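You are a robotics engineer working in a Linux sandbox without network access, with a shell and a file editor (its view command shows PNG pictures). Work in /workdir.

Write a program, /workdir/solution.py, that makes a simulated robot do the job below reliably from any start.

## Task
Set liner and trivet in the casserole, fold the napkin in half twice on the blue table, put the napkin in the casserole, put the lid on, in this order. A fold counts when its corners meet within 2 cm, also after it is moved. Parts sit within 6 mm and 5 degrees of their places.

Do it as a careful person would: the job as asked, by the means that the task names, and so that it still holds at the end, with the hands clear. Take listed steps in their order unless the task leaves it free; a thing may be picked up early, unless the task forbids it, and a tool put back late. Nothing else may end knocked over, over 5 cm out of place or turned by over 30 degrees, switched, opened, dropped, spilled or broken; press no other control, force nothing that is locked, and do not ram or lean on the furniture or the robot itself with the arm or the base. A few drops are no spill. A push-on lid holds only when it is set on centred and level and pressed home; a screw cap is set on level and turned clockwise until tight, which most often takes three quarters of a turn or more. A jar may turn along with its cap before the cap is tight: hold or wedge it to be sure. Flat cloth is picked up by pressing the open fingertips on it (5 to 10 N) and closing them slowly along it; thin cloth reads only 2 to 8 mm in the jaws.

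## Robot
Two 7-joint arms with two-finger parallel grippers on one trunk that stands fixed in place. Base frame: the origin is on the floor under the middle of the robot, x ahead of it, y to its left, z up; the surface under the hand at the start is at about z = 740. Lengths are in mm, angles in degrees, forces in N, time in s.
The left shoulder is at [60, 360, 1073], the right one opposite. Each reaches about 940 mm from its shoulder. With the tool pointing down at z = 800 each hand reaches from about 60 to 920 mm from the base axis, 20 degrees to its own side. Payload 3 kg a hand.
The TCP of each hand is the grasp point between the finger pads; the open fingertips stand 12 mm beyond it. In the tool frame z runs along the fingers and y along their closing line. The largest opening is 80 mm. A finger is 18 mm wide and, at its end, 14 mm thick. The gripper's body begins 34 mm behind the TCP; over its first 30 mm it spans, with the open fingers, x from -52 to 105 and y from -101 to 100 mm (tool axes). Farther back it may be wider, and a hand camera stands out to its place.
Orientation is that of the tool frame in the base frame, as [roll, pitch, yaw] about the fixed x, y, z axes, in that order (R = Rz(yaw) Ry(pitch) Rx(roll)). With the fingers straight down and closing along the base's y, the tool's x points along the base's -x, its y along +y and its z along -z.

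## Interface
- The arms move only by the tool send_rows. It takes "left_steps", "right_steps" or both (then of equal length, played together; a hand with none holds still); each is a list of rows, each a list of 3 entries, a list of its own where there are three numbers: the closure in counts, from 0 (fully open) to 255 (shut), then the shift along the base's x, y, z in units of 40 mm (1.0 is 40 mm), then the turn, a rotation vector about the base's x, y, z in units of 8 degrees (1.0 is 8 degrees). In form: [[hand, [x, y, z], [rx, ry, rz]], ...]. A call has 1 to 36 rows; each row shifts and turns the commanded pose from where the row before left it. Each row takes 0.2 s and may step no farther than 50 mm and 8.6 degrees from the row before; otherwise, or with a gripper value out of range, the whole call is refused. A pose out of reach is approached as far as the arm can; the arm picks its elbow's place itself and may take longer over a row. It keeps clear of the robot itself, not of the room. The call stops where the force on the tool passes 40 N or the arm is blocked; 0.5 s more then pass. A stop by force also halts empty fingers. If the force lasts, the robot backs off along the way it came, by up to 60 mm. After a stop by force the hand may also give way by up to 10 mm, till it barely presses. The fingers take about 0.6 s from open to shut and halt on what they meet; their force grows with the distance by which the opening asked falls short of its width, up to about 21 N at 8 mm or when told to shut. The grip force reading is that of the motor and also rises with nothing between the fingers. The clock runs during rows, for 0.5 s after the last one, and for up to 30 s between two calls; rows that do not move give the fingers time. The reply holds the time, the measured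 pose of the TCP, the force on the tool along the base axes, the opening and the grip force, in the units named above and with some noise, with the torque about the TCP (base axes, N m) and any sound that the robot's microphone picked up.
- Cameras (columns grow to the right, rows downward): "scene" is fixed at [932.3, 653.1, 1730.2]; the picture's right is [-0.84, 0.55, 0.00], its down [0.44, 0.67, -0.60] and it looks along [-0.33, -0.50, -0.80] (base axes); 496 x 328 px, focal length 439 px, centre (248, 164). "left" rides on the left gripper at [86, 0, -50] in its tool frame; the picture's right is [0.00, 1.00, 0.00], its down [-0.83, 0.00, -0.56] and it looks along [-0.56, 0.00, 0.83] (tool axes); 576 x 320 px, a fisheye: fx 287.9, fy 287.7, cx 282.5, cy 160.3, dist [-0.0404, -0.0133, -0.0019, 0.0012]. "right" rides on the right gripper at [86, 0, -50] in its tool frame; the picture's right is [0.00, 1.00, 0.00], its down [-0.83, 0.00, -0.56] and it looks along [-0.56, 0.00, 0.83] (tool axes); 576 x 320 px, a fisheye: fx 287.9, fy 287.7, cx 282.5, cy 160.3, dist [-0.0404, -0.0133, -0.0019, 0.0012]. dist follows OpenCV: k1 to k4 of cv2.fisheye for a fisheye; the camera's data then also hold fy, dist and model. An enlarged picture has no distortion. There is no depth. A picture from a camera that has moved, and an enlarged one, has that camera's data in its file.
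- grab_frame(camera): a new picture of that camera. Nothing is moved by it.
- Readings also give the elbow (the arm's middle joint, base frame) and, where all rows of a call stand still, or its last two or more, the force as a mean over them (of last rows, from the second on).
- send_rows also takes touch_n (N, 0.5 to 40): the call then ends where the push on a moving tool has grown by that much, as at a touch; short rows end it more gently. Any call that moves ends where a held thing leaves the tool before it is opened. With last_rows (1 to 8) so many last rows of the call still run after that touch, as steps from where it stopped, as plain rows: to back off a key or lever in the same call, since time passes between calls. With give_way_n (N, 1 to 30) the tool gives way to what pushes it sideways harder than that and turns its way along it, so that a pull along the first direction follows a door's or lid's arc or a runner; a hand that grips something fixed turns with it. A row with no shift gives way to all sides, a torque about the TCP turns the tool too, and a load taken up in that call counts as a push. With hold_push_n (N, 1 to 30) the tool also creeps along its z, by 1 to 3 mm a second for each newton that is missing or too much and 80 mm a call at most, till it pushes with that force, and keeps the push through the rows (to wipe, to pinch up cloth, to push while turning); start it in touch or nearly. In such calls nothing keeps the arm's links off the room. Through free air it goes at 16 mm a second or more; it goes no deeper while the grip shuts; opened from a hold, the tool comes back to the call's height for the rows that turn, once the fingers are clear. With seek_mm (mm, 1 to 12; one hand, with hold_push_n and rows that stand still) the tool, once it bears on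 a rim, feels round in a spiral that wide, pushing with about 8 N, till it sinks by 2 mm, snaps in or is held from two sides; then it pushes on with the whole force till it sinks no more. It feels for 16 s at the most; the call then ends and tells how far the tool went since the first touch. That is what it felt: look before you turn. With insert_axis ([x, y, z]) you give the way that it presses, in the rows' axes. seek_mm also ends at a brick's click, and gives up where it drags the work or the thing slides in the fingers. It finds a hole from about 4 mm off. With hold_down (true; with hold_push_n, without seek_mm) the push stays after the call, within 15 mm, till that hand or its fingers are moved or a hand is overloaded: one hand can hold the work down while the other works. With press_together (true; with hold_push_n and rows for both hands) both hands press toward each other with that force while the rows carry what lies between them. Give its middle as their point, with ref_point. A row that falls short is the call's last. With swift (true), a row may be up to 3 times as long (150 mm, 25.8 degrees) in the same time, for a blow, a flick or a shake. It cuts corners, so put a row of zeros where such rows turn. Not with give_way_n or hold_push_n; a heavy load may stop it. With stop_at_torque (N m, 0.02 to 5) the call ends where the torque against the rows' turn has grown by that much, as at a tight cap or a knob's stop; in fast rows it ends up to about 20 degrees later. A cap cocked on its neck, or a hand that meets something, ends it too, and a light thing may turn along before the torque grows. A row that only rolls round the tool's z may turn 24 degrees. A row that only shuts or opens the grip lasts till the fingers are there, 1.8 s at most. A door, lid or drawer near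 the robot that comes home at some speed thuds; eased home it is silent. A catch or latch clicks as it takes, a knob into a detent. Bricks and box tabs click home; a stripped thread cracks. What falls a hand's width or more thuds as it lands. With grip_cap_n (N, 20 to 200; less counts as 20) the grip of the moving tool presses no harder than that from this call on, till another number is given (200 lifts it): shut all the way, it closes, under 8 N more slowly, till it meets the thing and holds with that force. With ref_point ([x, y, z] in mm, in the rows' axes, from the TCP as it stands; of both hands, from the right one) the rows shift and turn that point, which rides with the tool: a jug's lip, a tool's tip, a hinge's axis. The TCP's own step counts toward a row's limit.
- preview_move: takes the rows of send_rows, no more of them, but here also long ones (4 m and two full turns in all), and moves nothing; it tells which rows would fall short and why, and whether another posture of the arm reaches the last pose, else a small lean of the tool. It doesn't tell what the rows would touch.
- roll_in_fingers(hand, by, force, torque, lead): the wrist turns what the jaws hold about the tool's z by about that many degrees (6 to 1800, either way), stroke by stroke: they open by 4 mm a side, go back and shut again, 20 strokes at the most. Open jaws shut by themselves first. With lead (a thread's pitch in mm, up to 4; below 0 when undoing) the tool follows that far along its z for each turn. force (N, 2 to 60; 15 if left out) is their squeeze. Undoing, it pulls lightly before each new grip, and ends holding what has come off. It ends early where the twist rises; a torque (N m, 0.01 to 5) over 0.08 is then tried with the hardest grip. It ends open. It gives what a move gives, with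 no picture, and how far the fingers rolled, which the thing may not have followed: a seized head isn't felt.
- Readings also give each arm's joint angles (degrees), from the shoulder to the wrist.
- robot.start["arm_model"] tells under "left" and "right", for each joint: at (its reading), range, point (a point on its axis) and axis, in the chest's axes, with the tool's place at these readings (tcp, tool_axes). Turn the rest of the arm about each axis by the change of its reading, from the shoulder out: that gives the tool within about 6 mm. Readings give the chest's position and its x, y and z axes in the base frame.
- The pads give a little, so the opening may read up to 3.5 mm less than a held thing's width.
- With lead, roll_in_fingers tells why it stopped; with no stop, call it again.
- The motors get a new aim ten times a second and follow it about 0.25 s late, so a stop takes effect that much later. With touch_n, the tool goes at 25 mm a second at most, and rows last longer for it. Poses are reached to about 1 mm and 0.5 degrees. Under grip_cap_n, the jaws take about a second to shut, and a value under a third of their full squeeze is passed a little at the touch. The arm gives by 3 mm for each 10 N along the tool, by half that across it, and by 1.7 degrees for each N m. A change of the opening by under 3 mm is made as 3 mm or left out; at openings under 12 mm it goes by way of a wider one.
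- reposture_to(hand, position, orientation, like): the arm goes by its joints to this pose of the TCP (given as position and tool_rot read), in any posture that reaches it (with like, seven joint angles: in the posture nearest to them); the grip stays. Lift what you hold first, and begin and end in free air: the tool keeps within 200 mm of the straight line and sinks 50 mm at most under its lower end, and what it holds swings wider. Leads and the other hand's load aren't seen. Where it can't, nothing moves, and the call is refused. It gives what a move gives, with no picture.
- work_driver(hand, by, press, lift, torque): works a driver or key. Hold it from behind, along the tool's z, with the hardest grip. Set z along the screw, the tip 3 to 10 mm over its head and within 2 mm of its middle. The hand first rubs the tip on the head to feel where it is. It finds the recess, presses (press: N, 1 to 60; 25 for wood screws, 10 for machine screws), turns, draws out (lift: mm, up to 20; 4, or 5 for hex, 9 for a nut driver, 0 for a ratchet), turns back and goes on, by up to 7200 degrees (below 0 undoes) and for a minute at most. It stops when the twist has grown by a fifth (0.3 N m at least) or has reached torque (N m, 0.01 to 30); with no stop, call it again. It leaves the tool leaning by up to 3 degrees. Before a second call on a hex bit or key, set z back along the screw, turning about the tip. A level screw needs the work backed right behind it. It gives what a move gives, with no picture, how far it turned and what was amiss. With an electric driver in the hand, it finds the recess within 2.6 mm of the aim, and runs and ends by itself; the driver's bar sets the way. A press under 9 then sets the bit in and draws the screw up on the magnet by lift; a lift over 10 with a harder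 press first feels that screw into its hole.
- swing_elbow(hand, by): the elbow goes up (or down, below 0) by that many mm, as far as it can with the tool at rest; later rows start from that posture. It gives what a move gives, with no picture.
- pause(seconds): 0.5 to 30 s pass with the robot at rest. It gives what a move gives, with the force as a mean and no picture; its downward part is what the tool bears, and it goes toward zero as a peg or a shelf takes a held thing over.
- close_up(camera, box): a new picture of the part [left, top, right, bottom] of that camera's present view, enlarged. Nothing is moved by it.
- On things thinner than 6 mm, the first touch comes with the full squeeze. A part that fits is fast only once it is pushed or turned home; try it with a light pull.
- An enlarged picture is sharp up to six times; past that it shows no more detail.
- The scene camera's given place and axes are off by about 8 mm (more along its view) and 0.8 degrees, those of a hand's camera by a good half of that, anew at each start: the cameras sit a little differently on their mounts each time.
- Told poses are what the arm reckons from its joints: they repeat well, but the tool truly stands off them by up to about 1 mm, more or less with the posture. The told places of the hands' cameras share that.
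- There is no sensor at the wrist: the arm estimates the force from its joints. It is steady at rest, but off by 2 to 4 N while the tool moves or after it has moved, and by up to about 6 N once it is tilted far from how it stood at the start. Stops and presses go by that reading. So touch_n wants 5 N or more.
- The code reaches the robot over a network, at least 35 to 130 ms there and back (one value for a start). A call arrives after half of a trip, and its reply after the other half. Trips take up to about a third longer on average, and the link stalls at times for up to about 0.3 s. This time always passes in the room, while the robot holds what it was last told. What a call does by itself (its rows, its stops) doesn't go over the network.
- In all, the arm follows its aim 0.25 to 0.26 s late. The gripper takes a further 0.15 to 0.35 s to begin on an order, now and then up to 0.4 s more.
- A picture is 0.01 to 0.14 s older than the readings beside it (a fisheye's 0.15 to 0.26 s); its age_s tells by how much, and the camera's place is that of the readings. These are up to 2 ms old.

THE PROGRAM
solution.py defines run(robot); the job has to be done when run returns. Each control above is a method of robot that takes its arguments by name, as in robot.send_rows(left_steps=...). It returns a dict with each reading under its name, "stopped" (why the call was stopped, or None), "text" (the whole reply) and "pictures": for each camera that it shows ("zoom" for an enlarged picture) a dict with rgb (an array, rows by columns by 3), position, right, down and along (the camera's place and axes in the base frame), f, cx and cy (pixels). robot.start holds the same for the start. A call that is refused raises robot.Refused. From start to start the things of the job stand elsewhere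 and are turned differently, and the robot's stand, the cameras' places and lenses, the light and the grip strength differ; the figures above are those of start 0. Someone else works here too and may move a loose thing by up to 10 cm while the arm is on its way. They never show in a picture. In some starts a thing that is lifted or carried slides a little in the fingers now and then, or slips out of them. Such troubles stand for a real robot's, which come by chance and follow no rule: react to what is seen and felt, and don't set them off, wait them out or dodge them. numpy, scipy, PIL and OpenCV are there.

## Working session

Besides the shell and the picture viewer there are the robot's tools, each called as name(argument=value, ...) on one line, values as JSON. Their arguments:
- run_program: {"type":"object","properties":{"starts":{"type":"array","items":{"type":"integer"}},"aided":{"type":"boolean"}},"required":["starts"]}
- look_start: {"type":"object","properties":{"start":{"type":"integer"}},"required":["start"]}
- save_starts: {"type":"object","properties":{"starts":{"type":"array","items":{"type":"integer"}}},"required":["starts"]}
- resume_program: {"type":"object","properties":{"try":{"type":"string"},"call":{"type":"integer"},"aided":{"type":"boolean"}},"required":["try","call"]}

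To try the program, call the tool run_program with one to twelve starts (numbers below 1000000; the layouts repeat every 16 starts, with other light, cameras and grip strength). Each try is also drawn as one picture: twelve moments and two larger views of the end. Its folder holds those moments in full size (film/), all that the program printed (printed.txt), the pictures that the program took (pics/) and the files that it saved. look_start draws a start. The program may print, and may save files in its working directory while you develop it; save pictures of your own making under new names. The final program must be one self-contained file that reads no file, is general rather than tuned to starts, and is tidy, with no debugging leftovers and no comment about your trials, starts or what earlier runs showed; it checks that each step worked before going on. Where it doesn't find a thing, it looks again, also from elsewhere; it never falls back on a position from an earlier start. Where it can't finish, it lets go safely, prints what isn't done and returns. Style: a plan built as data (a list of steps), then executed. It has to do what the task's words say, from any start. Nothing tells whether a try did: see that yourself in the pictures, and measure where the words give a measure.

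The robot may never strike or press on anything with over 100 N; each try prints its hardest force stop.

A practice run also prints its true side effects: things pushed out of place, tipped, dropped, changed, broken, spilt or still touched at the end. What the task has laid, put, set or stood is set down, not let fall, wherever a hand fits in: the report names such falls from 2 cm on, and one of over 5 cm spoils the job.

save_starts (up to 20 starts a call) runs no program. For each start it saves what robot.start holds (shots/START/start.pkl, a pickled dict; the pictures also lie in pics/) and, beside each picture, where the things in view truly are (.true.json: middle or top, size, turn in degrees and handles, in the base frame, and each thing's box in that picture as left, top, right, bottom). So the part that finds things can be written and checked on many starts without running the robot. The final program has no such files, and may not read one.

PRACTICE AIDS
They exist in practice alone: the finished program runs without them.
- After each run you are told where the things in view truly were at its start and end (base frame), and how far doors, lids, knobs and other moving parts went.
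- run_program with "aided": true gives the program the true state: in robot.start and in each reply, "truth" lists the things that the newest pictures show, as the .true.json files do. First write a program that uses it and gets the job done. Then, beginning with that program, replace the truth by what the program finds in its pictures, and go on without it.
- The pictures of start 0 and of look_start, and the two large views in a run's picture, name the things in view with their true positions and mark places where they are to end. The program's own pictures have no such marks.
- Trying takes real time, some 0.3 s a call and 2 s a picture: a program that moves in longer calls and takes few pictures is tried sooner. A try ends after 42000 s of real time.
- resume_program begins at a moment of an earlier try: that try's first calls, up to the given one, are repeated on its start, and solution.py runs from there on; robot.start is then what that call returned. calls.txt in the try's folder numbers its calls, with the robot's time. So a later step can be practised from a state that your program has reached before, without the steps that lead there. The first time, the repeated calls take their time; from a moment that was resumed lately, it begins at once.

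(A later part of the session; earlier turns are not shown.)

```bash
cd /workdir/dev && cat src/d_job.py
```

```text
# ---------------------------------------------------------------- rigid parts

CARRY_Z = CLEAR_Z - 15

# The hand's place from the middle of a level rim, its orientation there, and that to carry the part in.
Grip = namedtuple('Grip', 'offset rot carrying')


def rim_grips(around, yaw, tilt, radius, depth):
    """Grips on a rim, given for the left hand."""
    def grips(hand, centre):
        side = SIDE[hand]
        for angle in (0, 25, -25, 50, -50, 75, -75):
            offset = heading(side * around + angle) * radius - UP * depth
            yield Grip(offset, tool(side * yaw + angle, 0, side * tilt), tool(side * yaw))
    return grips


def knob_grips(hand, centre):
    """Grips on the lid's knob, with the wrist leaning ever more toward the shoulder."""
    for lean in range(20, 42, 2):
        rot = tool(bearing(centre - shoulder(hand)) - 180 * SIDE[hand], -lean)
        yield Grip(UP * 27, rot, rot)


# How a part is set in: into what, the height of its rim once it is seated, the rim that shows
# it to be so, the grips to choose from, the jaws' opening before, on and after the part, and how
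# far it may still be above its seat when the hand lets go. The liner and the trivet leave no
# room for a finger beside them, so the outer fingertip stops over the rim below. The trivet
# hangs tilted for that, with its far side close to the liner's floor.
Setting = namedtuple('Setting', 'part into seat mark grips opening held release drop')
LINER_IN = Setting(LINER, CASSEROLE, TABLE_Z + 62, LINER, rim_grips(180, -90, 0, 108.5, 8.5), 33, (1, 6), 12, 25)
TRIVET_IN = Setting(TRIVET, LINER, TABLE_Z + 32, TRIVET, rim_grips(90, 0, 12, 102, 2.5), 33, (1, 6), 17, 32)
LID_ON = Setting(LID, LINER, TABLE_Z + 64, KNOB, knob_grips, 70, (33, 42), 70, 7)


class Setter:
    """Picks up a round part and sets it in or on the casserole."""

    def __init__(self, arms, eyes, setting):
        self.arms, self.eyes, self.setting, self.part = arms, eyes, setting, setting.part
        self.hand = self.home = self.place = self.grip = self.in_hand = self.left_at = None

    def run(self):
        if self.left_at is not None and apart(self.left_at, self.place) < CASSEROLE.radius + self.part.radius + 20:
            if self.seated():
                return
            self.retrieve()
        self.place = self.eyes.locate_rim(self.setting.into)
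        self.choose_grip()
        self.approach(Ring(self.home))
        if not self.still_there():
            raise Trouble(f'the {self.part.name} has been moved')
        self.take(Ring(self.home))
        try:
            self.lift()
            self.lower(self.align())
        except Trouble:
            self.put_back()
            raise
        finally:
            self.let_go()
        if not self.seated():
            raise Trouble(f'the {self.part.name} is not seated')

    def retrieve(self):
        """Takes the part back to the table if it has come to lie on the casserole or to lean on it."""
        ring = self.eyes.locate_fallen(self.hand, self.part, self.left_at, self.place)
        if ring is not None:
            self.grip = self.free_grip(ring)
            if self.grip is None:
                raise Trouble(f'the fingers cannot get at the fallen {self.part.name}')
            self.approach(ring)
            self.take(ring)
            try:
                self.lift()
                self.put_back()
            finally:
                self.let_go()

    def holds(self):
        least, most = self.setting.held
        return least < self.arms.width(self.hand) < most

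    def expected_ring(self):
        position, rot = self.arms.pose(self.hand)
        return Ring(position + rot @ self.in_hand.centre, rot @ self.in_hand.normal)

    def note_ring(self, ring):
        position, rot = self.arms.pose(self.hand)
        self.in_hand = Ring((ring.centre - position) @ rot, ring.normal @ rot)

    def pose_on(self, ring, grip):
        lie = swing(UP, ring.normal)
        return ring.centre + lie @ grip.offset, lie @ grip.rot

    def free_grip(self, ring):
        """A grip that is clear of the table and the casserole's rim, and within reach at ring and at home."""
        best, best_clearance = None, -np.inf
        for grip in self.setting.grips(self.hand, self.home):
            poses = [self.pose_on(where, grip) for where in (ring, Ring(self.home))]
            tips = poses[0][0] - UP * FINGERTIP
            clear = tips[2] > self.place[2] or abs(apart(tips, self.place) - LINER.radius) > 40
            clearance = min(tips[2] - TABLE_Z, 22)
            if clear and clearance > best_clearance + 1 and all(reach_left(self.hand, *pose) > 12 for pose in poses):
                best, best_clearance = grip, clearance
        return best

    def choose_grip(self):
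        """Finds the part on the table and a grip on it for the nearer hand."""
        for _ in range(3):
            self.home = self.eyes.locate_rim(self.part)
            self.hand = nearer_hand(self.home)
            self.grip = self.free_grip(Ring(self.home))
            if self.grip is not None:
                return
            self.draw_near(self.home)
        raise Trouble(f'the {self.part.name} is out of reach')

    def draw_near(self, centre):
        """Slides the part toward the shoulder, with the fingertips pressed on its near side."""
        arms, hand = self.arms, self.hand
        home = bearing(shoulder(hand) - centre)
        ways = [50 * heading(home + angle) for angle in (0, 20, -20, 40, -40, 60, -60)]
        shift = max(ways, key=lambda way: min(apart(centre + way, self.eyes.places[CASSEROLE]), 265))
        spot = centre + unit(shift) * (self.part.radius - 35)
        rot = tool(home + 180 - 180 * SIDE[hand], -20)
        arms.make_way(hand, spot)
        arms.travel(hand, at(spot, CLEAR_Z), rot, 30)
        arms.move(hand, spot + UP * 50)
        if arms.feel_down(hand, centre[2] + 5, 2.5):
            arms.drag(hand, shift, 9)
        arms.raise_to(hand, centre[2] + 70, 10)
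        self.eyes.places[self.part] = centre + shift

    def approach(self, ring):
        position, rot = self.pose_on(ring, self.grip)
        above = position + ring.normal * 55
        self.arms.make_way(self.hand, ring.centre)
        self.arms.travel(self.hand, at(above, max(CLEAR_Z, above[2] + 60)), rot, self.setting.opening)
        self.arms.move(self.hand, above, rot)

    def still_there(self):
        now = find_level_rim(self.eyes.views([self.hand])[0], self.part, self.home, support=0.15)
        return (now is not None and apart(now, self.home) < 8) or self.eyes.seen_twice(self.part, self.home)

    def take(self, ring):
        arms, hand, (position, _) = self.arms, self.hand, self.pose_on(ring, self.grip)
        arms.feel_to(hand, position)
        if np.linalg.norm(arms.pose(hand)[0] - position) > 3.5:
            raise Trouble(f'the fingers landed on the {self.part.name}')
        arms.grip([hand], 0)
        if not self.holds():
            raise Trouble(f'the fingers missed the {self.part.name}')
        self.note_ring(ring)

    def lift(self):
        z = self.arms.pose(self.hand)[0][2]
        self.arms.raise_to(self.hand, z + 30, 5)
        self.arms.raise_to(self.hand, max(z + 100, CARRY_Z), 12)

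    def bring(self, goal):
        """Moves the hand so that the part's rim comes to goal."""
        (position, rot), ring = self.arms.pose(self.hand), self.expected_ring()
        correction = swing(ring.normal, goal.normal)
        self.arms.move(self.hand, goal.centre + correction @ (position - ring.centre), correction @ rot, 8)

    def align(self):
        """Holds the part right over its place, as seen by the other hand."""
        place, carrying = self.place, self.grip.carrying
        normal = carrying @ self.in_hand.normal
        sag = self.part.radius * np.linalg.norm(normal[:2])
        goal = Ring(place + UP * (20 + sag) + normal * self.part.height, normal)
        self.arms.make_way(self.hand, place)
        if not self.holds():
            raise Trouble(f'the {self.part.name} has slipped out')
        self.arms.move(self.hand, goal.centre - carrying @ self.in_hand.centre, carrying, 20)
        for _ in range(4):
            views = self.eyes.look_from_side(other(self.hand), (goal.centre + place) / 2)
            foot, _ = match_outline(views[0], CASSEROLE_FOOT, Ring(at(place, TABLE_Z + 5)), 110)
            if apart(foot.centre, place) > 9:
                raise Trouble('the casserole has been moved')
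            ring, support = fit_loose_rim(views, self.part, self.expected_ring())
            if support < 0.35 or not self.holds():
                raise Trouble(f'the {self.part.name} is not where the hand should hold it')
            self.note_ring(ring)
            self.bring(goal)
            if np.linalg.norm(ring.centre - goal.centre) < 3 and np.linalg.norm(ring.normal - normal) < 0.025:
                return goal
        raise Trouble(f'the {self.part.name} keeps sliding in the fingers')

    def lower(self, ring):
        """Lowers the part till it touches down or a fingertip is just above the rim below."""
        seated = self.setting.seat + self.arms.pose(self.hand)[0][2] - ring.centre[2]
        if not self.arms.feel_down(self.hand, seated + self.setting.drop + 6):
            self.arms.feel_down(self.hand, max(seated - 10, self.place[2] + FINGERTIP + 2), 1.5)
        if self.holds() and self.expected_ring().centre[2] > self.setting.seat + self.setting.drop:
            raise Trouble(f'the {self.part.name} caught on the way down')

    def let_go(self):
        """Eases off what the fingers have touched, opens them and lifts the hand."""
        arms, hand = self.arms, self.hand
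        self.left_at = self.expected_ring().centre
        self.eyes.places[self.part] = at(self.left_at, self.home[2])
        eased = arms.pose(hand)[0] + UP
        for _ in range(3):
            arms.move(hand, eased, step=4)
            if not arms.grip([hand], self.setting.release):
                break
        arms.raise_to(hand, eased[2] + 30, 8)
        arms.raise_to(hand, CLEAR_Z)

    def put_back(self):
        """Lowers the part, if it is still held, to where it stood on the table."""
        if self.holds():
            arms, hand, (position, rot) = self.arms, self.hand, self.pose_on(Ring(self.home), self.grip)
            arms.raise_to(hand, CARRY_Z, 10)
            arms.move(hand, at(position, arms.pose(hand)[0][2]), rot, 20)
            arms.feel_down(hand, position[2] - 3, 3)

    def seated(self):
        """Looks whether the part sits level and centred in its seat."""
        eyes, mark, hand = self.eyes, self.setting.mark, nearer_hand(self.place)
        seat = at(self.place, self.setting.seat + mark.height - self.part.height)
        view = eyes.look_down(hand, seat, 330, -60 * SIDE[hand])
        ring, support = fit_level_rim(view, mark, seat)
        if support < 0.5 or apart(ring.centre, seat) > 5 or (self.part is TRIVET and count_holes(view, seat) < 9):
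            return False
        eyes.top[self.part], eyes.places[self.part] = self.setting.seat, at(ring.centre, self.setting.seat)
        eyes.places[CASSEROLE] = at(seat, eyes.top[CASSEROLE])
        return True


# ---------------------------------------------------------------- the napkin

HAND_BODY = np.array([[x, y, -34] for x in (-52, 35) for y in (-101, -50, 0, 50, 101)]
                     + [[x, y, -34] for x in (70, 105) for y in (-45, 0, 45)], float)
TOUCH_Z = CLOTH_Z + FINGERTIP
TRIVET_FLOOR = TRIVET_IN.seat - 15


def rectangle(line, width, behind, ahead):
    return np.array([heading(line) * u + heading(line + 90) * v
                     for u in np.linspace(-width / 2, width / 2, 7) for v in np.linspace(-behind, ahead, 5)])


# A fold pinches up the cloth's middle line with both hands, lifts it till the halves hang side
# by side, and draws it down along the table. A Fold holds the cloth's width and length before
# it, the hands' place at the pinch, where they aim from the cloth's middle (along the line and
# ahead), the jaws' openings to try there and the push, the least that each hand's jaws read with
# all layers between them, the hands' way down and the room that the cloth takes meanwhile, both
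# about the spot where it comes to lie, and the hands' next place. In the second fold the right
# fingertips press on the very edge of the lower layer, which draws it along with the upper one.
Fold = namedtuple('Fold', 'size pinch aim openings push thickness way step footprint then')
FIRST_PINCH = Pair(0, 0, TOUCH_Z, 90, 170)
SECOND_PINCH = Pair(0, 0, TOUCH_Z, 135, 102, 8)
FIRST_END = Pair(0, 0, TOUCH_Z + 5, 45, 166).shifted(45)
SECOND_END = Pair(0, 0, TOUCH_Z + 12, 100, 100, 8, 22).shifted(45)
AT_THE_CREASE = SECOND_END.shifted(10, gap=98, tilt=0)
FIRST_FOLD = Fold((260, 260), FIRST_PINCH, (0, 1), (38, 42, 35), 8, {'left': 1.2, 'right': 1.2},
                  [FIRST_END.shifted(-162, 126), FIRST_END], 10,
                  rectangle(FIRST_END.line, 262, 116, 66), SECOND_PINCH)
SECOND_FOLD = Fold((130, 260), SECOND_PINCH, (-1.7, -1.5), (40, 42, 38), 10, {'left': 1.4, 'right': 2.1},
                   [SECOND_END.shifted(*key) for key in ((-192, 118), (-102, 84), (-32, 18), (0, 0))], 7,
                   rectangle(SECOND_END.line, 134, 136, 100), AT_THE_CREASE)
FOUR_LAYERS = {'left': 1.4, 'right': 2.45}
CRUMPLED = 7.2

# The elbows are swung out while the hands work side by side, which keeps the wrists apart.
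SWIVEL = {'left': 65, 'right': 30}
RIDGE_LIFT = 24.0
SCOOP_TILT = 10.0

# How far a fingertip is slipped under the folded napkin and how high it lifts the crease, try by try.
SCOOPS = [(15, 11), (19, 15), (12, 8)]

# The hands' way into the casserole, as (ahead, up, tilt) from the trivet's middle. The hem is let
# down behind the casserole and drawn in over its rim, so that all layers trail and none turns under.
OVER_THE_RIM = [(-146, 178, 24), (-146, 128, 24), (-90, 126, 22), (-55, 102, 18), (-25, 68, 15),
                (0, 47, 15), (23, 34, 15), (45, 25, 15)]


class Folder:
    """Folds the napkin and lays it in the casserole, with both hands."""

    def __init__(self, arms, eyes):
        self.arms, self.eyes = arms, eyes
        self.openings = {fold.size: cycle(fold.openings) for fold in (FIRST_FOLD, SECOND_FOLD)}
        self.aims = {fold.size: at(fold.aim, 0) for fold in (FIRST_FOLD, SECOND_FOLD)}
        self.scoops = cycle(SCOOPS)
        self.lifted_for = None
        self.stowed_at = None

    def room(self, spots, footprint, poses):
        """For each spot, the least margin that cloth and hands have about it."""
        casserole, lid = self.eyes.places[CASSEROLE], self.eyes.places[LID]
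        cloth = spots[:, None] + footprint
        margins = [apart(cloth, casserole).min(1) - CASSEROLE.radius, apart(cloth, lid).min(1) - LID.radius,
                   cloth[..., 0].min(1) - self.eyes.table_edge + 15]
        for hand, (position, rot) in poses:
            body = spots[:, None] + position + HAND_BODY @ rot.T
            margins += [reach_left(hand, spots + position, rot),
                        np.where(body[..., 2] < TABLE_Z + 72, apart(body, casserole) - CASSEROLE.radius, np.inf).min(1),
                        np.where(body[..., 2] < TABLE_Z + 56, apart(body, lid) - 20, np.inf).min(1)]
        return np.min(margins, axis=0)

    def free_spot(self, fold, near):
        spots = grid(np.array([600.0, 0, 0]), 400, 5).reshape(-1, 3)
        poses = [pose for pair in (*fold.way, fold.then) for pose in pair.poses().items()]
        return spots[np.argmax(np.minimum(self.room(spots, fold.footprint, poses), 35) - 0.03 * apart(spots, near))]

    def with_room(self, pair, height=400):
        """The cloth's outline, after sliding it to where both hands can get at it if need be."""
        for _ in range(3):
            cloth = self.eyes.locate_cloth(pair.line, height)
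            footprint = rectangle(cloth.line, cloth.width - 20, cloth.length / 2 - 10, cloth.length / 2 - 10)
            shifts = np.array([heading(cloth.line + 90 * k) * d for d in (0, *range(30, 120, 5)) for k in range(4)])
            room = self.room(at(cloth.centre, 0) + shifts, footprint, pair._replace(line=cloth.line).poses().items())
            shift = shifts[np.argmax(np.minimum(room, 18) - 0.02 * apart(shifts, [0, 0]))]
            if room[0] > 8 or not shift.any():
                return cloth
            self.slide(cloth, shift)
        raise Trouble('there is no room for the hands at the napkin')

    def slide(self, cloth, shift):
        """Draws the cloth over the table by pressing two fingertips on its leading edge."""
        arms, way, hand = self.arms, unit(shift), nearer_hand(cloth.centre)
        along = abs(way @ heading(cloth.line)) > 0.7
        spot = cloth.centre + way * ((cloth.width if along else cloth.length) / 2 - 30)
        rot = tool(cloth.line - 90 * (not along) - 180 * (hand == 'left' and along))
        arms.make_way(hand, spot)
        arms.travel(hand, at(spot, CLEAR_Z), rot, 80)
        arms.move(hand, at(spot, TOUCH_Z + 5), rot, 12)
        arms.drag(hand, shift, 6)
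        arms.raise_to(hand, TOUCH_Z + 45, 10)
        self.eyes.places[NAPKIN] = cloth.centre + shift

    def come_down(self, pair, opening):
        """Brings the hands together high up, and down to pair."""
        wide = pair._replace(gap=260, z=CLEAR_Z, tilt=0)
        closer = pair._replace(gap=max(pair.gap, 150), z=TABLE_Z + 95)
        for hand in sorted(HANDS, key=lambda hand: apart(self.arms.pose(hand)[0], pair)):
            self.arms.travel(hand, *uncramped(hand, *wide.poses()[hand]), opening, SWIVEL[hand])
        self.arms.move_all(closer.poses(), 12)
        self.arms.move_pair([closer, pair._replace(z=TABLE_Z + 60), pair], 6)

    def still_there(self, cloth):
        """Whether the cloth lies under the fingers as it was seen from above, or was seen so twice."""
        view, position = self.eyes.views(['right'])[0], self.arms.pose('right')[0]
        behind, ahead = cloth_ends(view, position, cloth.line)
        outside, _ = cloth_ends(view, position, cloth.line - 90)
        along, forward, _ = (position - cloth.centre) @ turn(UP, cloth.line)
        as_seen = (abs(ahead - behind + 2 * forward) < 9 and abs(behind + ahead - cloth.length) < 30
                   and abs(outside - along - cloth.width / 2) < 10)
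        return as_seen or self.eyes.seen_twice(NAPKIN, cloth.centre)

    def holds(self, thickness):
        """Whether both hands have all layers flat between their jaws."""
        return all(thickness[hand] < self.arms.width(hand) < CRUMPLED for hand in HANDS)

    def unevenness(self, line):
        """How much longer the cloth is ahead of the fingers than behind them, at the worse hand."""
        ends = [cloth_ends(view, self.arms.pose(hand)[0], line) for hand, view in zip(HANDS, self.eyes.views(HANDS))]
        return max((ahead - behind for behind, ahead in ends), key=abs)

    def pinch(self, pair, fold, opening):
        """Gathers the cloth between the fingertips and lifts the ridge; a bad gather is smoothed out."""
        arms, lifted = self.arms, pair.shifted(up=RIDGE_LIFT)
        arms.slide_jaws([opening] * 8, hold_push_n=fold.push)
        arms.slide_jaws([*range(opening - 4, 12, -4), 0, 0, 0], hold_push_n=fold.push)
        arms.move_pair([pair, lifted], 4)
        uneven = self.unevenness(pair.line)
        if not self.holds(fold.thickness) or abs(uneven) > 14:
            self.aims[fold.size][1] += 2.5 * np.sign(uneven) * (abs(uneven) > 14)
            arms.move_pair([lifted, pair.shifted(up=4)], 4)
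            arms.slide_jaws([0] * 6, hold_push_n=fold.push)
            arms.slide_jaws(range(14, opening + 6, 4), hold_push_n=fold.push)
            arms.slide_jaws([opening + 4] * 3, UP * 16)
            raise Trouble('the pinch did not gather all layers evenly')

    def carry(self, keys, step):
        """Takes the held cloth through keys; where the arms cannot, they lower it as far as it goes."""
        try:
            self.arms.move_pair(keys, step)
        except Trouble:
            poses = {hand: self.arms.pose(hand) for hand in HANDS}
            low = {hand: (at(position, min(position[2], TOUCH_Z + 12)), rot) for hand, (position, rot) in poses.items()}
            self.arms.follow(self.arms.line_to(low, 5), touch_n=6)
            raise

    def release(self, pair, opening=30):
        """Opens the jaws and takes the hands up and away from the crease."""
        self.arms.grip(HANDS, opening)
        off = pair.shifted(opening / 2, 40)
        self.arms.move_pair([pair, off])
        self.arms.move_pair([off, off._replace(z=CLEAR_Z, tilt=0, gap=pair.gap + 100)], 25)

    def folded(self, fold):
        return self.eyes.locate_cloth(fold.then.line).measures(130, fold.size[0])

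    def fold(self, fold):
        if self.lifted_for is fold and self.folded(fold):
            return
        cloth = self.with_room(fold.pinch)
        if not cloth.measures(*fold.size):
            raise Trouble('the napkin does not lie as it should for this fold')
        spot = self.free_spot(fold, cloth.centre)
        pair = fold.pinch.about(cloth.centre + turn(UP, cloth.line) @ self.aims[fold.size])._replace(line=cloth.line)
        opening = next(self.openings[fold.size])
        self.come_down(pair.shifted(up=6), opening)
        if not self.still_there(cloth):
            raise Trouble('the napkin has been moved')
        self.pinch(pair, fold, opening)
        self.lifted_for, self.eyes.places[NAPKIN] = fold, at(spot, CLOTH_Z)
        way = [key.about(spot) for key in fold.way]
        held = pair.shifted(up=RIDGE_LIFT, gap=way[0].gap)
        self.carry([held, held._replace(z=TOUCH_Z + 132), way[0]], 10)
        self.carry(way, fold.step)
        self.release(way[-1])
        if not self.folded(fold):
            raise Trouble('the corners do not meet')

    def scoop(self, cloth):
        """Slips a fingertip of each hand under the folded napkin's crease and grips it."""
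        ahead = heading(cloth.line + 90)
        sine, cosine = np.sin(np.radians(SCOOP_TILT)), np.cos(np.radians(SCOOP_TILT))
        closing, fingers = ahead * cosine - UP * sine, -ahead * sine - UP * cosine
        crease = at(cloth.centre + ahead * cloth.length / 2, CLOTH_Z + 14 * sine)

        def front_tip_at(forward, up, opening):
            position = crease + ahead * forward + UP * up - closing * opening / 2 - fingers * FINGERTIP
            return Pair(*position, cloth.line, AT_THE_CREASE.gap, AT_THE_CREASE.lean, SCOOP_TILT)

        depth, lift = next(self.scoops)
        before, under, shut = front_tip_at(6, 0, 60), front_tip_at(-depth, lift, 60), front_tip_at(-depth - 8, lift, 4)
        self.come_down(before, 60)
        self.arms.move_pair([before, front_tip_at(-5, 0, 60), under], 3)
        self.arms.slide_jaws([*range(54, 11, -6), 0, 0], np.subtract(shut[:3], under[:3]))
        self.arms.slide_jaws([0] * 3)
        if not self.holds(FOUR_LAYERS):
            self.release(shut)
            raise Trouble('the fingers did not get the whole crease')
        return shut

    def bring_over_casserole(self, pair):
        """Carries the napkin to hang over the casserole; gives the hands' place at the trivet's middle."""
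        place, high = self.eyes.places[LINER], TRIVET_FLOOR + FINGERTIP + 185
        hanging = pair.shifted(-70, tilt=0, z=high)
        self.carry([pair, pair.shifted(-10, 20), hanging._replace(z=TABLE_Z + 145), hanging], 10)
        for _ in range(3):
            middle = Pair(*place[:2], TRIVET_FLOOR + FINGERTIP, facing(place), pair.gap, pair.lean)
            above = middle.shifted(-68, z=high, tilt=10)
            self.carry([hanging, above], 15)
            now = find_level_rim(self.eyes.views(['right'])[0], LINER, place, support=0.3)
            if now is None or apart(now, place) < 6:
                break
            hanging, place = above, now
        return middle, above

    def lay_in_casserole(self):
        self.eyes.locate_rim(LINER)
        cloth = self.with_room(AT_THE_CREASE, 300)
        if not cloth.measures(130, 130):
            raise Trouble('the napkin does not lie folded')
        middle, above = self.bring_over_casserole(self.scoop(cloth))
        way = [middle.shifted(ahead, up, tilt=tilt) for ahead, up, tilt in OVER_THE_RIM]
        self.carry([above, *way], 7)
        self.stowed_at = middle
        self.eyes.top[NAPKIN] = TRIVET_FLOOR + 8
        self.eyes.places[NAPKIN] = at(middle, self.eyes.top[NAPKIN])
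        self.release(way[-1], 22)

    def stow(self):
        if self.stowed_at is None:
            self.lay_in_casserole()
        cloth = self.eyes.locate_cloth(self.stowed_at.line, 330)
        if apart(cloth.centre, self.stowed_at) > 25 or not cloth.measures(130, 130):
            raise Trouble('the napkin does not lie folded in the casserole')


# ---------------------------------------------------------------- the plan

class Job:
    """The actions that the plan's steps name."""

    def __init__(self, robot):
        self.arms = Arms(robot)
        self.eyes = Eyes(self.arms)
        self.folder = Folder(self.arms, self.eyes)
        self.setters = {}

    def find(self, *parts):
        self.eyes.survey(*parts)

    def calibrate(self, hand):
        self.eyes.calibrate(hand)

    def set_in(self, setting):
        self.setters.setdefault(setting.part, Setter(self.arms, self.eyes, setting)).run()

    def fold(self, fold):
        self.folder.fold(fold)

    def stow(self):
        self.folder.stow()

    def clear_hands(self):
        """Lets go of whatever the fingers are on and lifts both hands clear."""
        shut = [hand for hand in HANDS if self.arms.width(hand) < 25]
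        if shut:
            self.arms.grip(shut, 30)
        low = {hand: self.arms.pose(hand) for hand in HANDS if self.arms.pose(hand)[0][2] < CLEAR_Z - 5}
        if low:
            self.arms.follow(self.arms.line_to({h: (at(p, CLEAR_Z), rot) for h, (p, rot) in low.items()}, 12))


Step = namedtuple('Step', 'title action arguments tries')
PLAN = [
    Step('find the things', Job.find, (CASSEROLE, LINER, TRIVET, LID, NAPKIN), 2),
    Step('calibrate the left camera', Job.calibrate, ('left',), 4),
    Step('calibrate the right camera', Job.calibrate, ('right',), 4),
    Step('set the liner in the casserole', Job.set_in, (LINER_IN,), 6),
    Step('set the trivet in the liner', Job.set_in, (TRIVET_IN,), 6),
    Step('fold the napkin in half', Job.fold, (FIRST_FOLD,), 6),
    Step('fold the napkin in half again', Job.fold, (SECOND_FOLD,), 10),
    Step('put the napkin in the casserole', Job.stow, (), 7),
    Step('put the lid on', Job.set_in, (LID_ON,), 6),
]


def carry_out(job, step):
    for _ in range(step.tries):
        try:
            step.action(job, *step.arguments)
            return True
        except (Trouble, job.arms.robot.Refused) as trouble:
            print(f'{step.title}: {trouble}')
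            job.clear_hands()
    return False


def run(robot):
    job = Job(robot)
    for number, step in enumerate(PLAN):
        if not carry_out(job, step):
            print('Not done:', '; '.join(left.title for left in PLAN[number:]))
            break
    else:
        print('Done.')
    for hand in HANDS:
        job.arms.park(hand)
```

```bash
cd /workdir/dev && cat src/a_motion.py
```

```text
"""Line a casserole with liner and trivet, fold a napkin twice, lay it in and put the lid on.

Lengths are in mm and angles in degrees, in the robot's base frame.
"""
from collections import namedtuple
from itertools import cycle

import cv2
import numpy as np
from scipy import ndimage
from scipy.optimize import least_squares
from scipy.spatial.transform import Rotation

HANDS = ('left', 'right')
SIDE = {'left': 1, 'right': -1}
TABLE_Z = 740.0
CLEAR_Z = 900.0
FINGERTIP = 12.0
UP = np.array([0.0, 0.0, 1.0])
TOOL_DOWN = np.diag([-1.0, 1.0, -1.0])
PARKING = {'left': np.array([320.0, 480.0, 1080.0]), 'right': np.array([340.0, -400.0, 1080.0])}

# How the joints change as the upper arm swings the elbow outward while the tool stays.
ELBOW_OUT = np.array([-0.9, 0.5, 1.0, 0.0, -0.7, 0.0, 0.5])


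class Trouble(Exception):
    """A step did not go as it should."""


# ---------------------------------------------------------------- geometry

def turn(axis, angle):
    return Rotation.from_rotvec(np.asarray(axis, float) * angle, degrees=True).as_matrix()


def heading(angle):
    return np.array([np.cos(np.radians(angle)), np.sin(np.radians(angle)), 0.0])


def bearing(vector):
    return np.degrees(np.arctan2(vector[1], vector[0]))


def at(point, z):
    return np.array([point[0], point[1], z], float)


def unit(vector):
    return vector / np.linalg.norm(vector)


def swing(a, b):
    """The smallest turn that takes the direction a to the direction b."""
    axis = np.cross(a, b)
    sine = np.linalg.norm(axis)
    return turn(axis / (sine + 1e-12), np.degrees(np.arctan2(sine, a @ b)))


def apart(a, b):
    """Distance in the table's plane."""
    return np.linalg.norm(np.asarray(a)[..., :2] - np.asarray(b)[..., :2], axis=-1)


def tool(yaw, lean=0.0, tilt=0.0):
    """Fingers down; lean moves the wrist to the camera's side, tilt along the closing line."""
    return turn(UP, yaw) @ turn([1, 0, 0], -tilt) @ turn([0, 1, 0], -lean) @ TOOL_DOWN


def yaw_of(hand, rot):
    """The tool's yaw, within the range that this hand's wrist can turn through."""
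    middle = -SIDE[hand] * 65
    return middle + (bearing(rot[:, 1]) - 90 - middle + 180) % 360 - 180


def other(hand):
    return 'left' if hand == 'right' else 'right'


def nearer_hand(point):
    return 'left' if point[1] > 0 else 'right'


def shoulder(hand):
    return np.array([60.0, SIDE[hand] * 360.0, 1073.0])


def facing(point):
    """The line along which the two hands stand side by side at point with the arms well apart."""
    return 90 + np.mean([bearing(point - shoulder(hand)) for hand in HANDS])


def reach_left(hand, position, rot):
    """How much farther the arm could stretch with the tool in this pose."""
    axis = rot[:, 2]
    arm = position - 207 * axis - shoulder(hand)
    along = arm @ axis
    across = np.sqrt((arm ** 2).sum(-1) - along ** 2) - 88
    return 715 - np.hypot(along, across)


def uncramped(hand, position, rot):
    """The pose, moved out from the shoulder if the arm would be tightly folded in it."""
    outward = unit(at(position - shoulder(hand), 0))
    return position + outward * max(reach_left(hand, position, rot) - 360, 0), rot


class Pair(namedtuple('Pair', 'x y z line gap lean tilt', defaults=[0, 0])):
    """Both hands back to back on one crease.

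    line is the bearing from the right hand to the left one. Cloth is drawn toward
    line + 90, and tilt lets the wrists lead that way.
    """

    @property
    def ahead(self):
        return heading(self.line + 90)

    def shifted(self, ahead=0.0, up=0.0, **changes):
        x, y, z = np.array(self[:3]) + self.ahead * ahead + UP * up
        return self._replace(x=x, y=y, z=z)._replace(**changes)

    def about(self, spot):
        return self._replace(x=self.x + spot[0], y=self.y + spot[1])

    def poses(self):
        half = heading(self.line) * self.gap / 2
        return {'left': (np.array(self[:3]) + half, tool(self.line - 180, self.lean, -self.tilt)),
                'right': (np.array(self[:3]) - half, tool(self.line, self.lean, self.tilt))}


# ---------------------------------------------------------------- motion

class Arms:
    """Moves the hands by poses and tells where a move did not end as asked."""

    def __init__(self, robot):
        self.robot = robot
        self.state = robot.start
        self.closure = dict.fromkeys(HANDS, 0)

    def pose(self, hand):
        rot = Rotation.from_euler('xyz', self.state[hand + '_tool_rot'], degrees=True)
        return np.array(self.state[hand + '_position'], float), rot.as_matrix()

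    def width(self, hand):
        return self.state[hand + '_grip_width']

    def set_opening(self, hand, opening):
        self.closure[hand] = int(round(255 * (1 - opening / 80)))

    def send(self, rows, **options):
        self.state = self.robot.send_rows(**{h + '_steps': r for h, r in rows.items()}, **options)
        return self.state['stopped']

    def still_row(self, hand):
        return [self.closure[hand], [0, 0, 0], [0, 0, 0]]

    def grip(self, hands, opening):
        for hand in hands:
            self.set_opening(hand, opening)
        return self.send({hand: [self.still_row(hand)] * 5 for hand in hands})

    def miss(self, entry):
        """How far the hands are from the poses of entry, a degree counting as 1.5 mm."""
        misses = []
        for hand, (position, rot) in entry.items():
            now, now_rot = self.pose(hand)
            twist = np.degrees(Rotation.from_matrix(rot @ now_rot.T).magnitude())
            misses += [np.linalg.norm(position - now), 1.5 * twist]
        return max(misses)

    def rows_through(self, path):
        rows = {}
        for hand in path[0]:
            poses = [self.pose(hand)] + [entry[hand] for entry in path]
            rows[hand] = []
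            for (p0, r0), (p1, r1) in zip(poses, poses[1:]):
                spin = Rotation.from_matrix(r1 @ r0.T).as_rotvec(degrees=True)
                count = int(max(np.linalg.norm(p1 - p0) / 49, np.linalg.norm(spin) / 8.5)) + 1
                row = [self.closure[hand], ((p1 - p0) / 40 / count).tolist(), (spin / 8 / count).tolist()]
                rows[hand] += [row] * count
        length = max(map(len, rows.values()))
        return {hand: (r + [self.still_row(hand)] * length)[:min(length, 36)] for hand, r in rows.items()}

    def follow(self, path, **options):
        """Plays the entries {hand: pose} of path, one a row; returns why it stopped, if it did."""
        shortfalls = 0
        while path:
            part = path[:34]
            stopped = self.send(self.rows_through(part), **options)
            if stopped and 'other arm' not in stopped:
                return stopped
            misses = [self.miss(entry) for entry in part]
            if misses[-1] < 4.5:
                path = path[34:]
                continue
            shortfalls += 1
            if shortfalls > 9:
                return 'a hand cannot get to its pose'
            path = path[min(np.argmin(misses) + shortfalls // 3, len(part) - 1):]
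        return None

    def line_to(self, goals, step):
        legs, count = {}, 1
        for hand, (position, rot) in goals.items():
            start, start_rot = self.pose(hand)
            yaw = yaw_of(hand, rot) - yaw_of(hand, start_rot)
            rest = Rotation.from_matrix(turn(UP, -yaw) @ rot @ start_rot.T).as_rotvec(degrees=True)
            legs[hand] = start, start_rot, position - start, yaw, rest
            count = max(count, np.linalg.norm(position - start) / step,
                        (abs(yaw) + np.linalg.norm(rest)) / 8)
        return [{hand: (start + shift * s, turn(UP, yaw * s) @ turn(rest, s) @ start_rot)
                 for hand, (start, start_rot, shift, yaw, rest) in legs.items()}
                for s in np.linspace(0, 1, int(np.ceil(count)) + 1)[1:]]

    def move_all(self, goals, step=30.0, **options):
        stopped = self.follow(self.line_to(goals, step), **options)
        if stopped:
            raise Trouble(stopped)

    def move(self, hand, position, rot=None, step=30.0, **options):
        self.move_all({hand: (position, self.pose(hand)[1] if rot is None else rot)}, step, **options)

    def travel(self, hand, position, rot, opening, swivel=0):
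        """Takes an empty hand up and through free air to a pose, with the elbow up and swung out by swivel."""
        self.raise_to(hand, CLEAR_Z)
        if abs(self.width(hand) - opening) > 3:
            self.grip([hand], opening)
        slew = -SIDE[hand] * bearing(position - shoulder(hand))
        like = np.array([slew, 15, 0, 100, 0, 65, slew + SIDE[hand] * yaw_of(hand, rot)]) + swivel * ELBOW_OUT
        try:
            self.state = self.robot.reposture_to(
                hand=hand, position=position.tolist(), like=like.tolist(),
                orientation=Rotation.from_matrix(rot).as_euler('xyz', degrees=True).tolist())
        except self.robot.Refused:
            self.follow(self.line_to({hand: (position, rot)}, 45))

    def raise_to(self, hand, z, step=20.0):
        position = self.pose(hand)[0]
        if position[2] < z - 1:
            self.move(hand, at(position, z), step=step)

    def feel_to(self, hand, position, step=4.0):
        """Moves the hand gently; tells whether it touched something on the way."""
        return bool(self.follow(self.line_to({hand: (position, self.pose(hand)[1])}, step), touch_n=6))

    def feel_down(self, hand, z, step=4.0):
        return self.feel_to(hand, at(self.pose(hand)[0], z), step)

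    def drag(self, hand, shift, push):
        """Presses the fingertips on what is right under them and shifts them sideways."""
        count = round(np.linalg.norm(shift) / 5)
        row = [self.closure[hand], (shift / 40 / count).tolist(), [0, 0, 0]]
        self.send({hand: [self.still_row(hand)] * 6 + [row] * count}, hold_push_n=push)

    def move_pair(self, keys, step=8.0):
        """Takes both hands through the given Pairs, the first of which is where they stand."""
        path = []
        for a, b in zip(keys, keys[1:]):
            change = np.subtract(b, a)
            arc = np.radians(abs(change[3])) * a.gap / 2
            count = max(1, (np.linalg.norm(change[:3]) + arc) / step, np.abs(change[[3, 5, 6]]).sum() / 4)
            path += [Pair(*(np.array(a) + change * s)).poses()
                     for s in np.linspace(0, 1, int(np.ceil(count)) + 1)[1:]]
        stopped = self.follow(path)
        if stopped:
            raise Trouble(stopped)

    def slide_jaws(self, openings, shift=(0, 0, 0), hands=HANDS, **options):
        """Takes the jaws through these openings, one a row, while the hands shift."""
        rows = {hand: [] for hand in hands}
        for opening in openings:
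            for hand in hands:
                self.set_opening(hand, opening)
                rows[hand].append([self.closure[hand], (np.divide(shift, 40 * len(openings))).tolist(), [0, 0, 0]])
        self.send(rows, **options)

    def park(self, hand):
        if np.linalg.norm(self.pose(hand)[0] - PARKING[hand]) > 20:
            self.travel(hand, PARKING[hand], tool(0), 80)

    def make_way(self, hand, spot):
        """Parks the other hand if it is near the spot that this one is going to."""
        if apart(self.pose(other(hand))[0], spot) < 450:
            self.park(other(hand))
```

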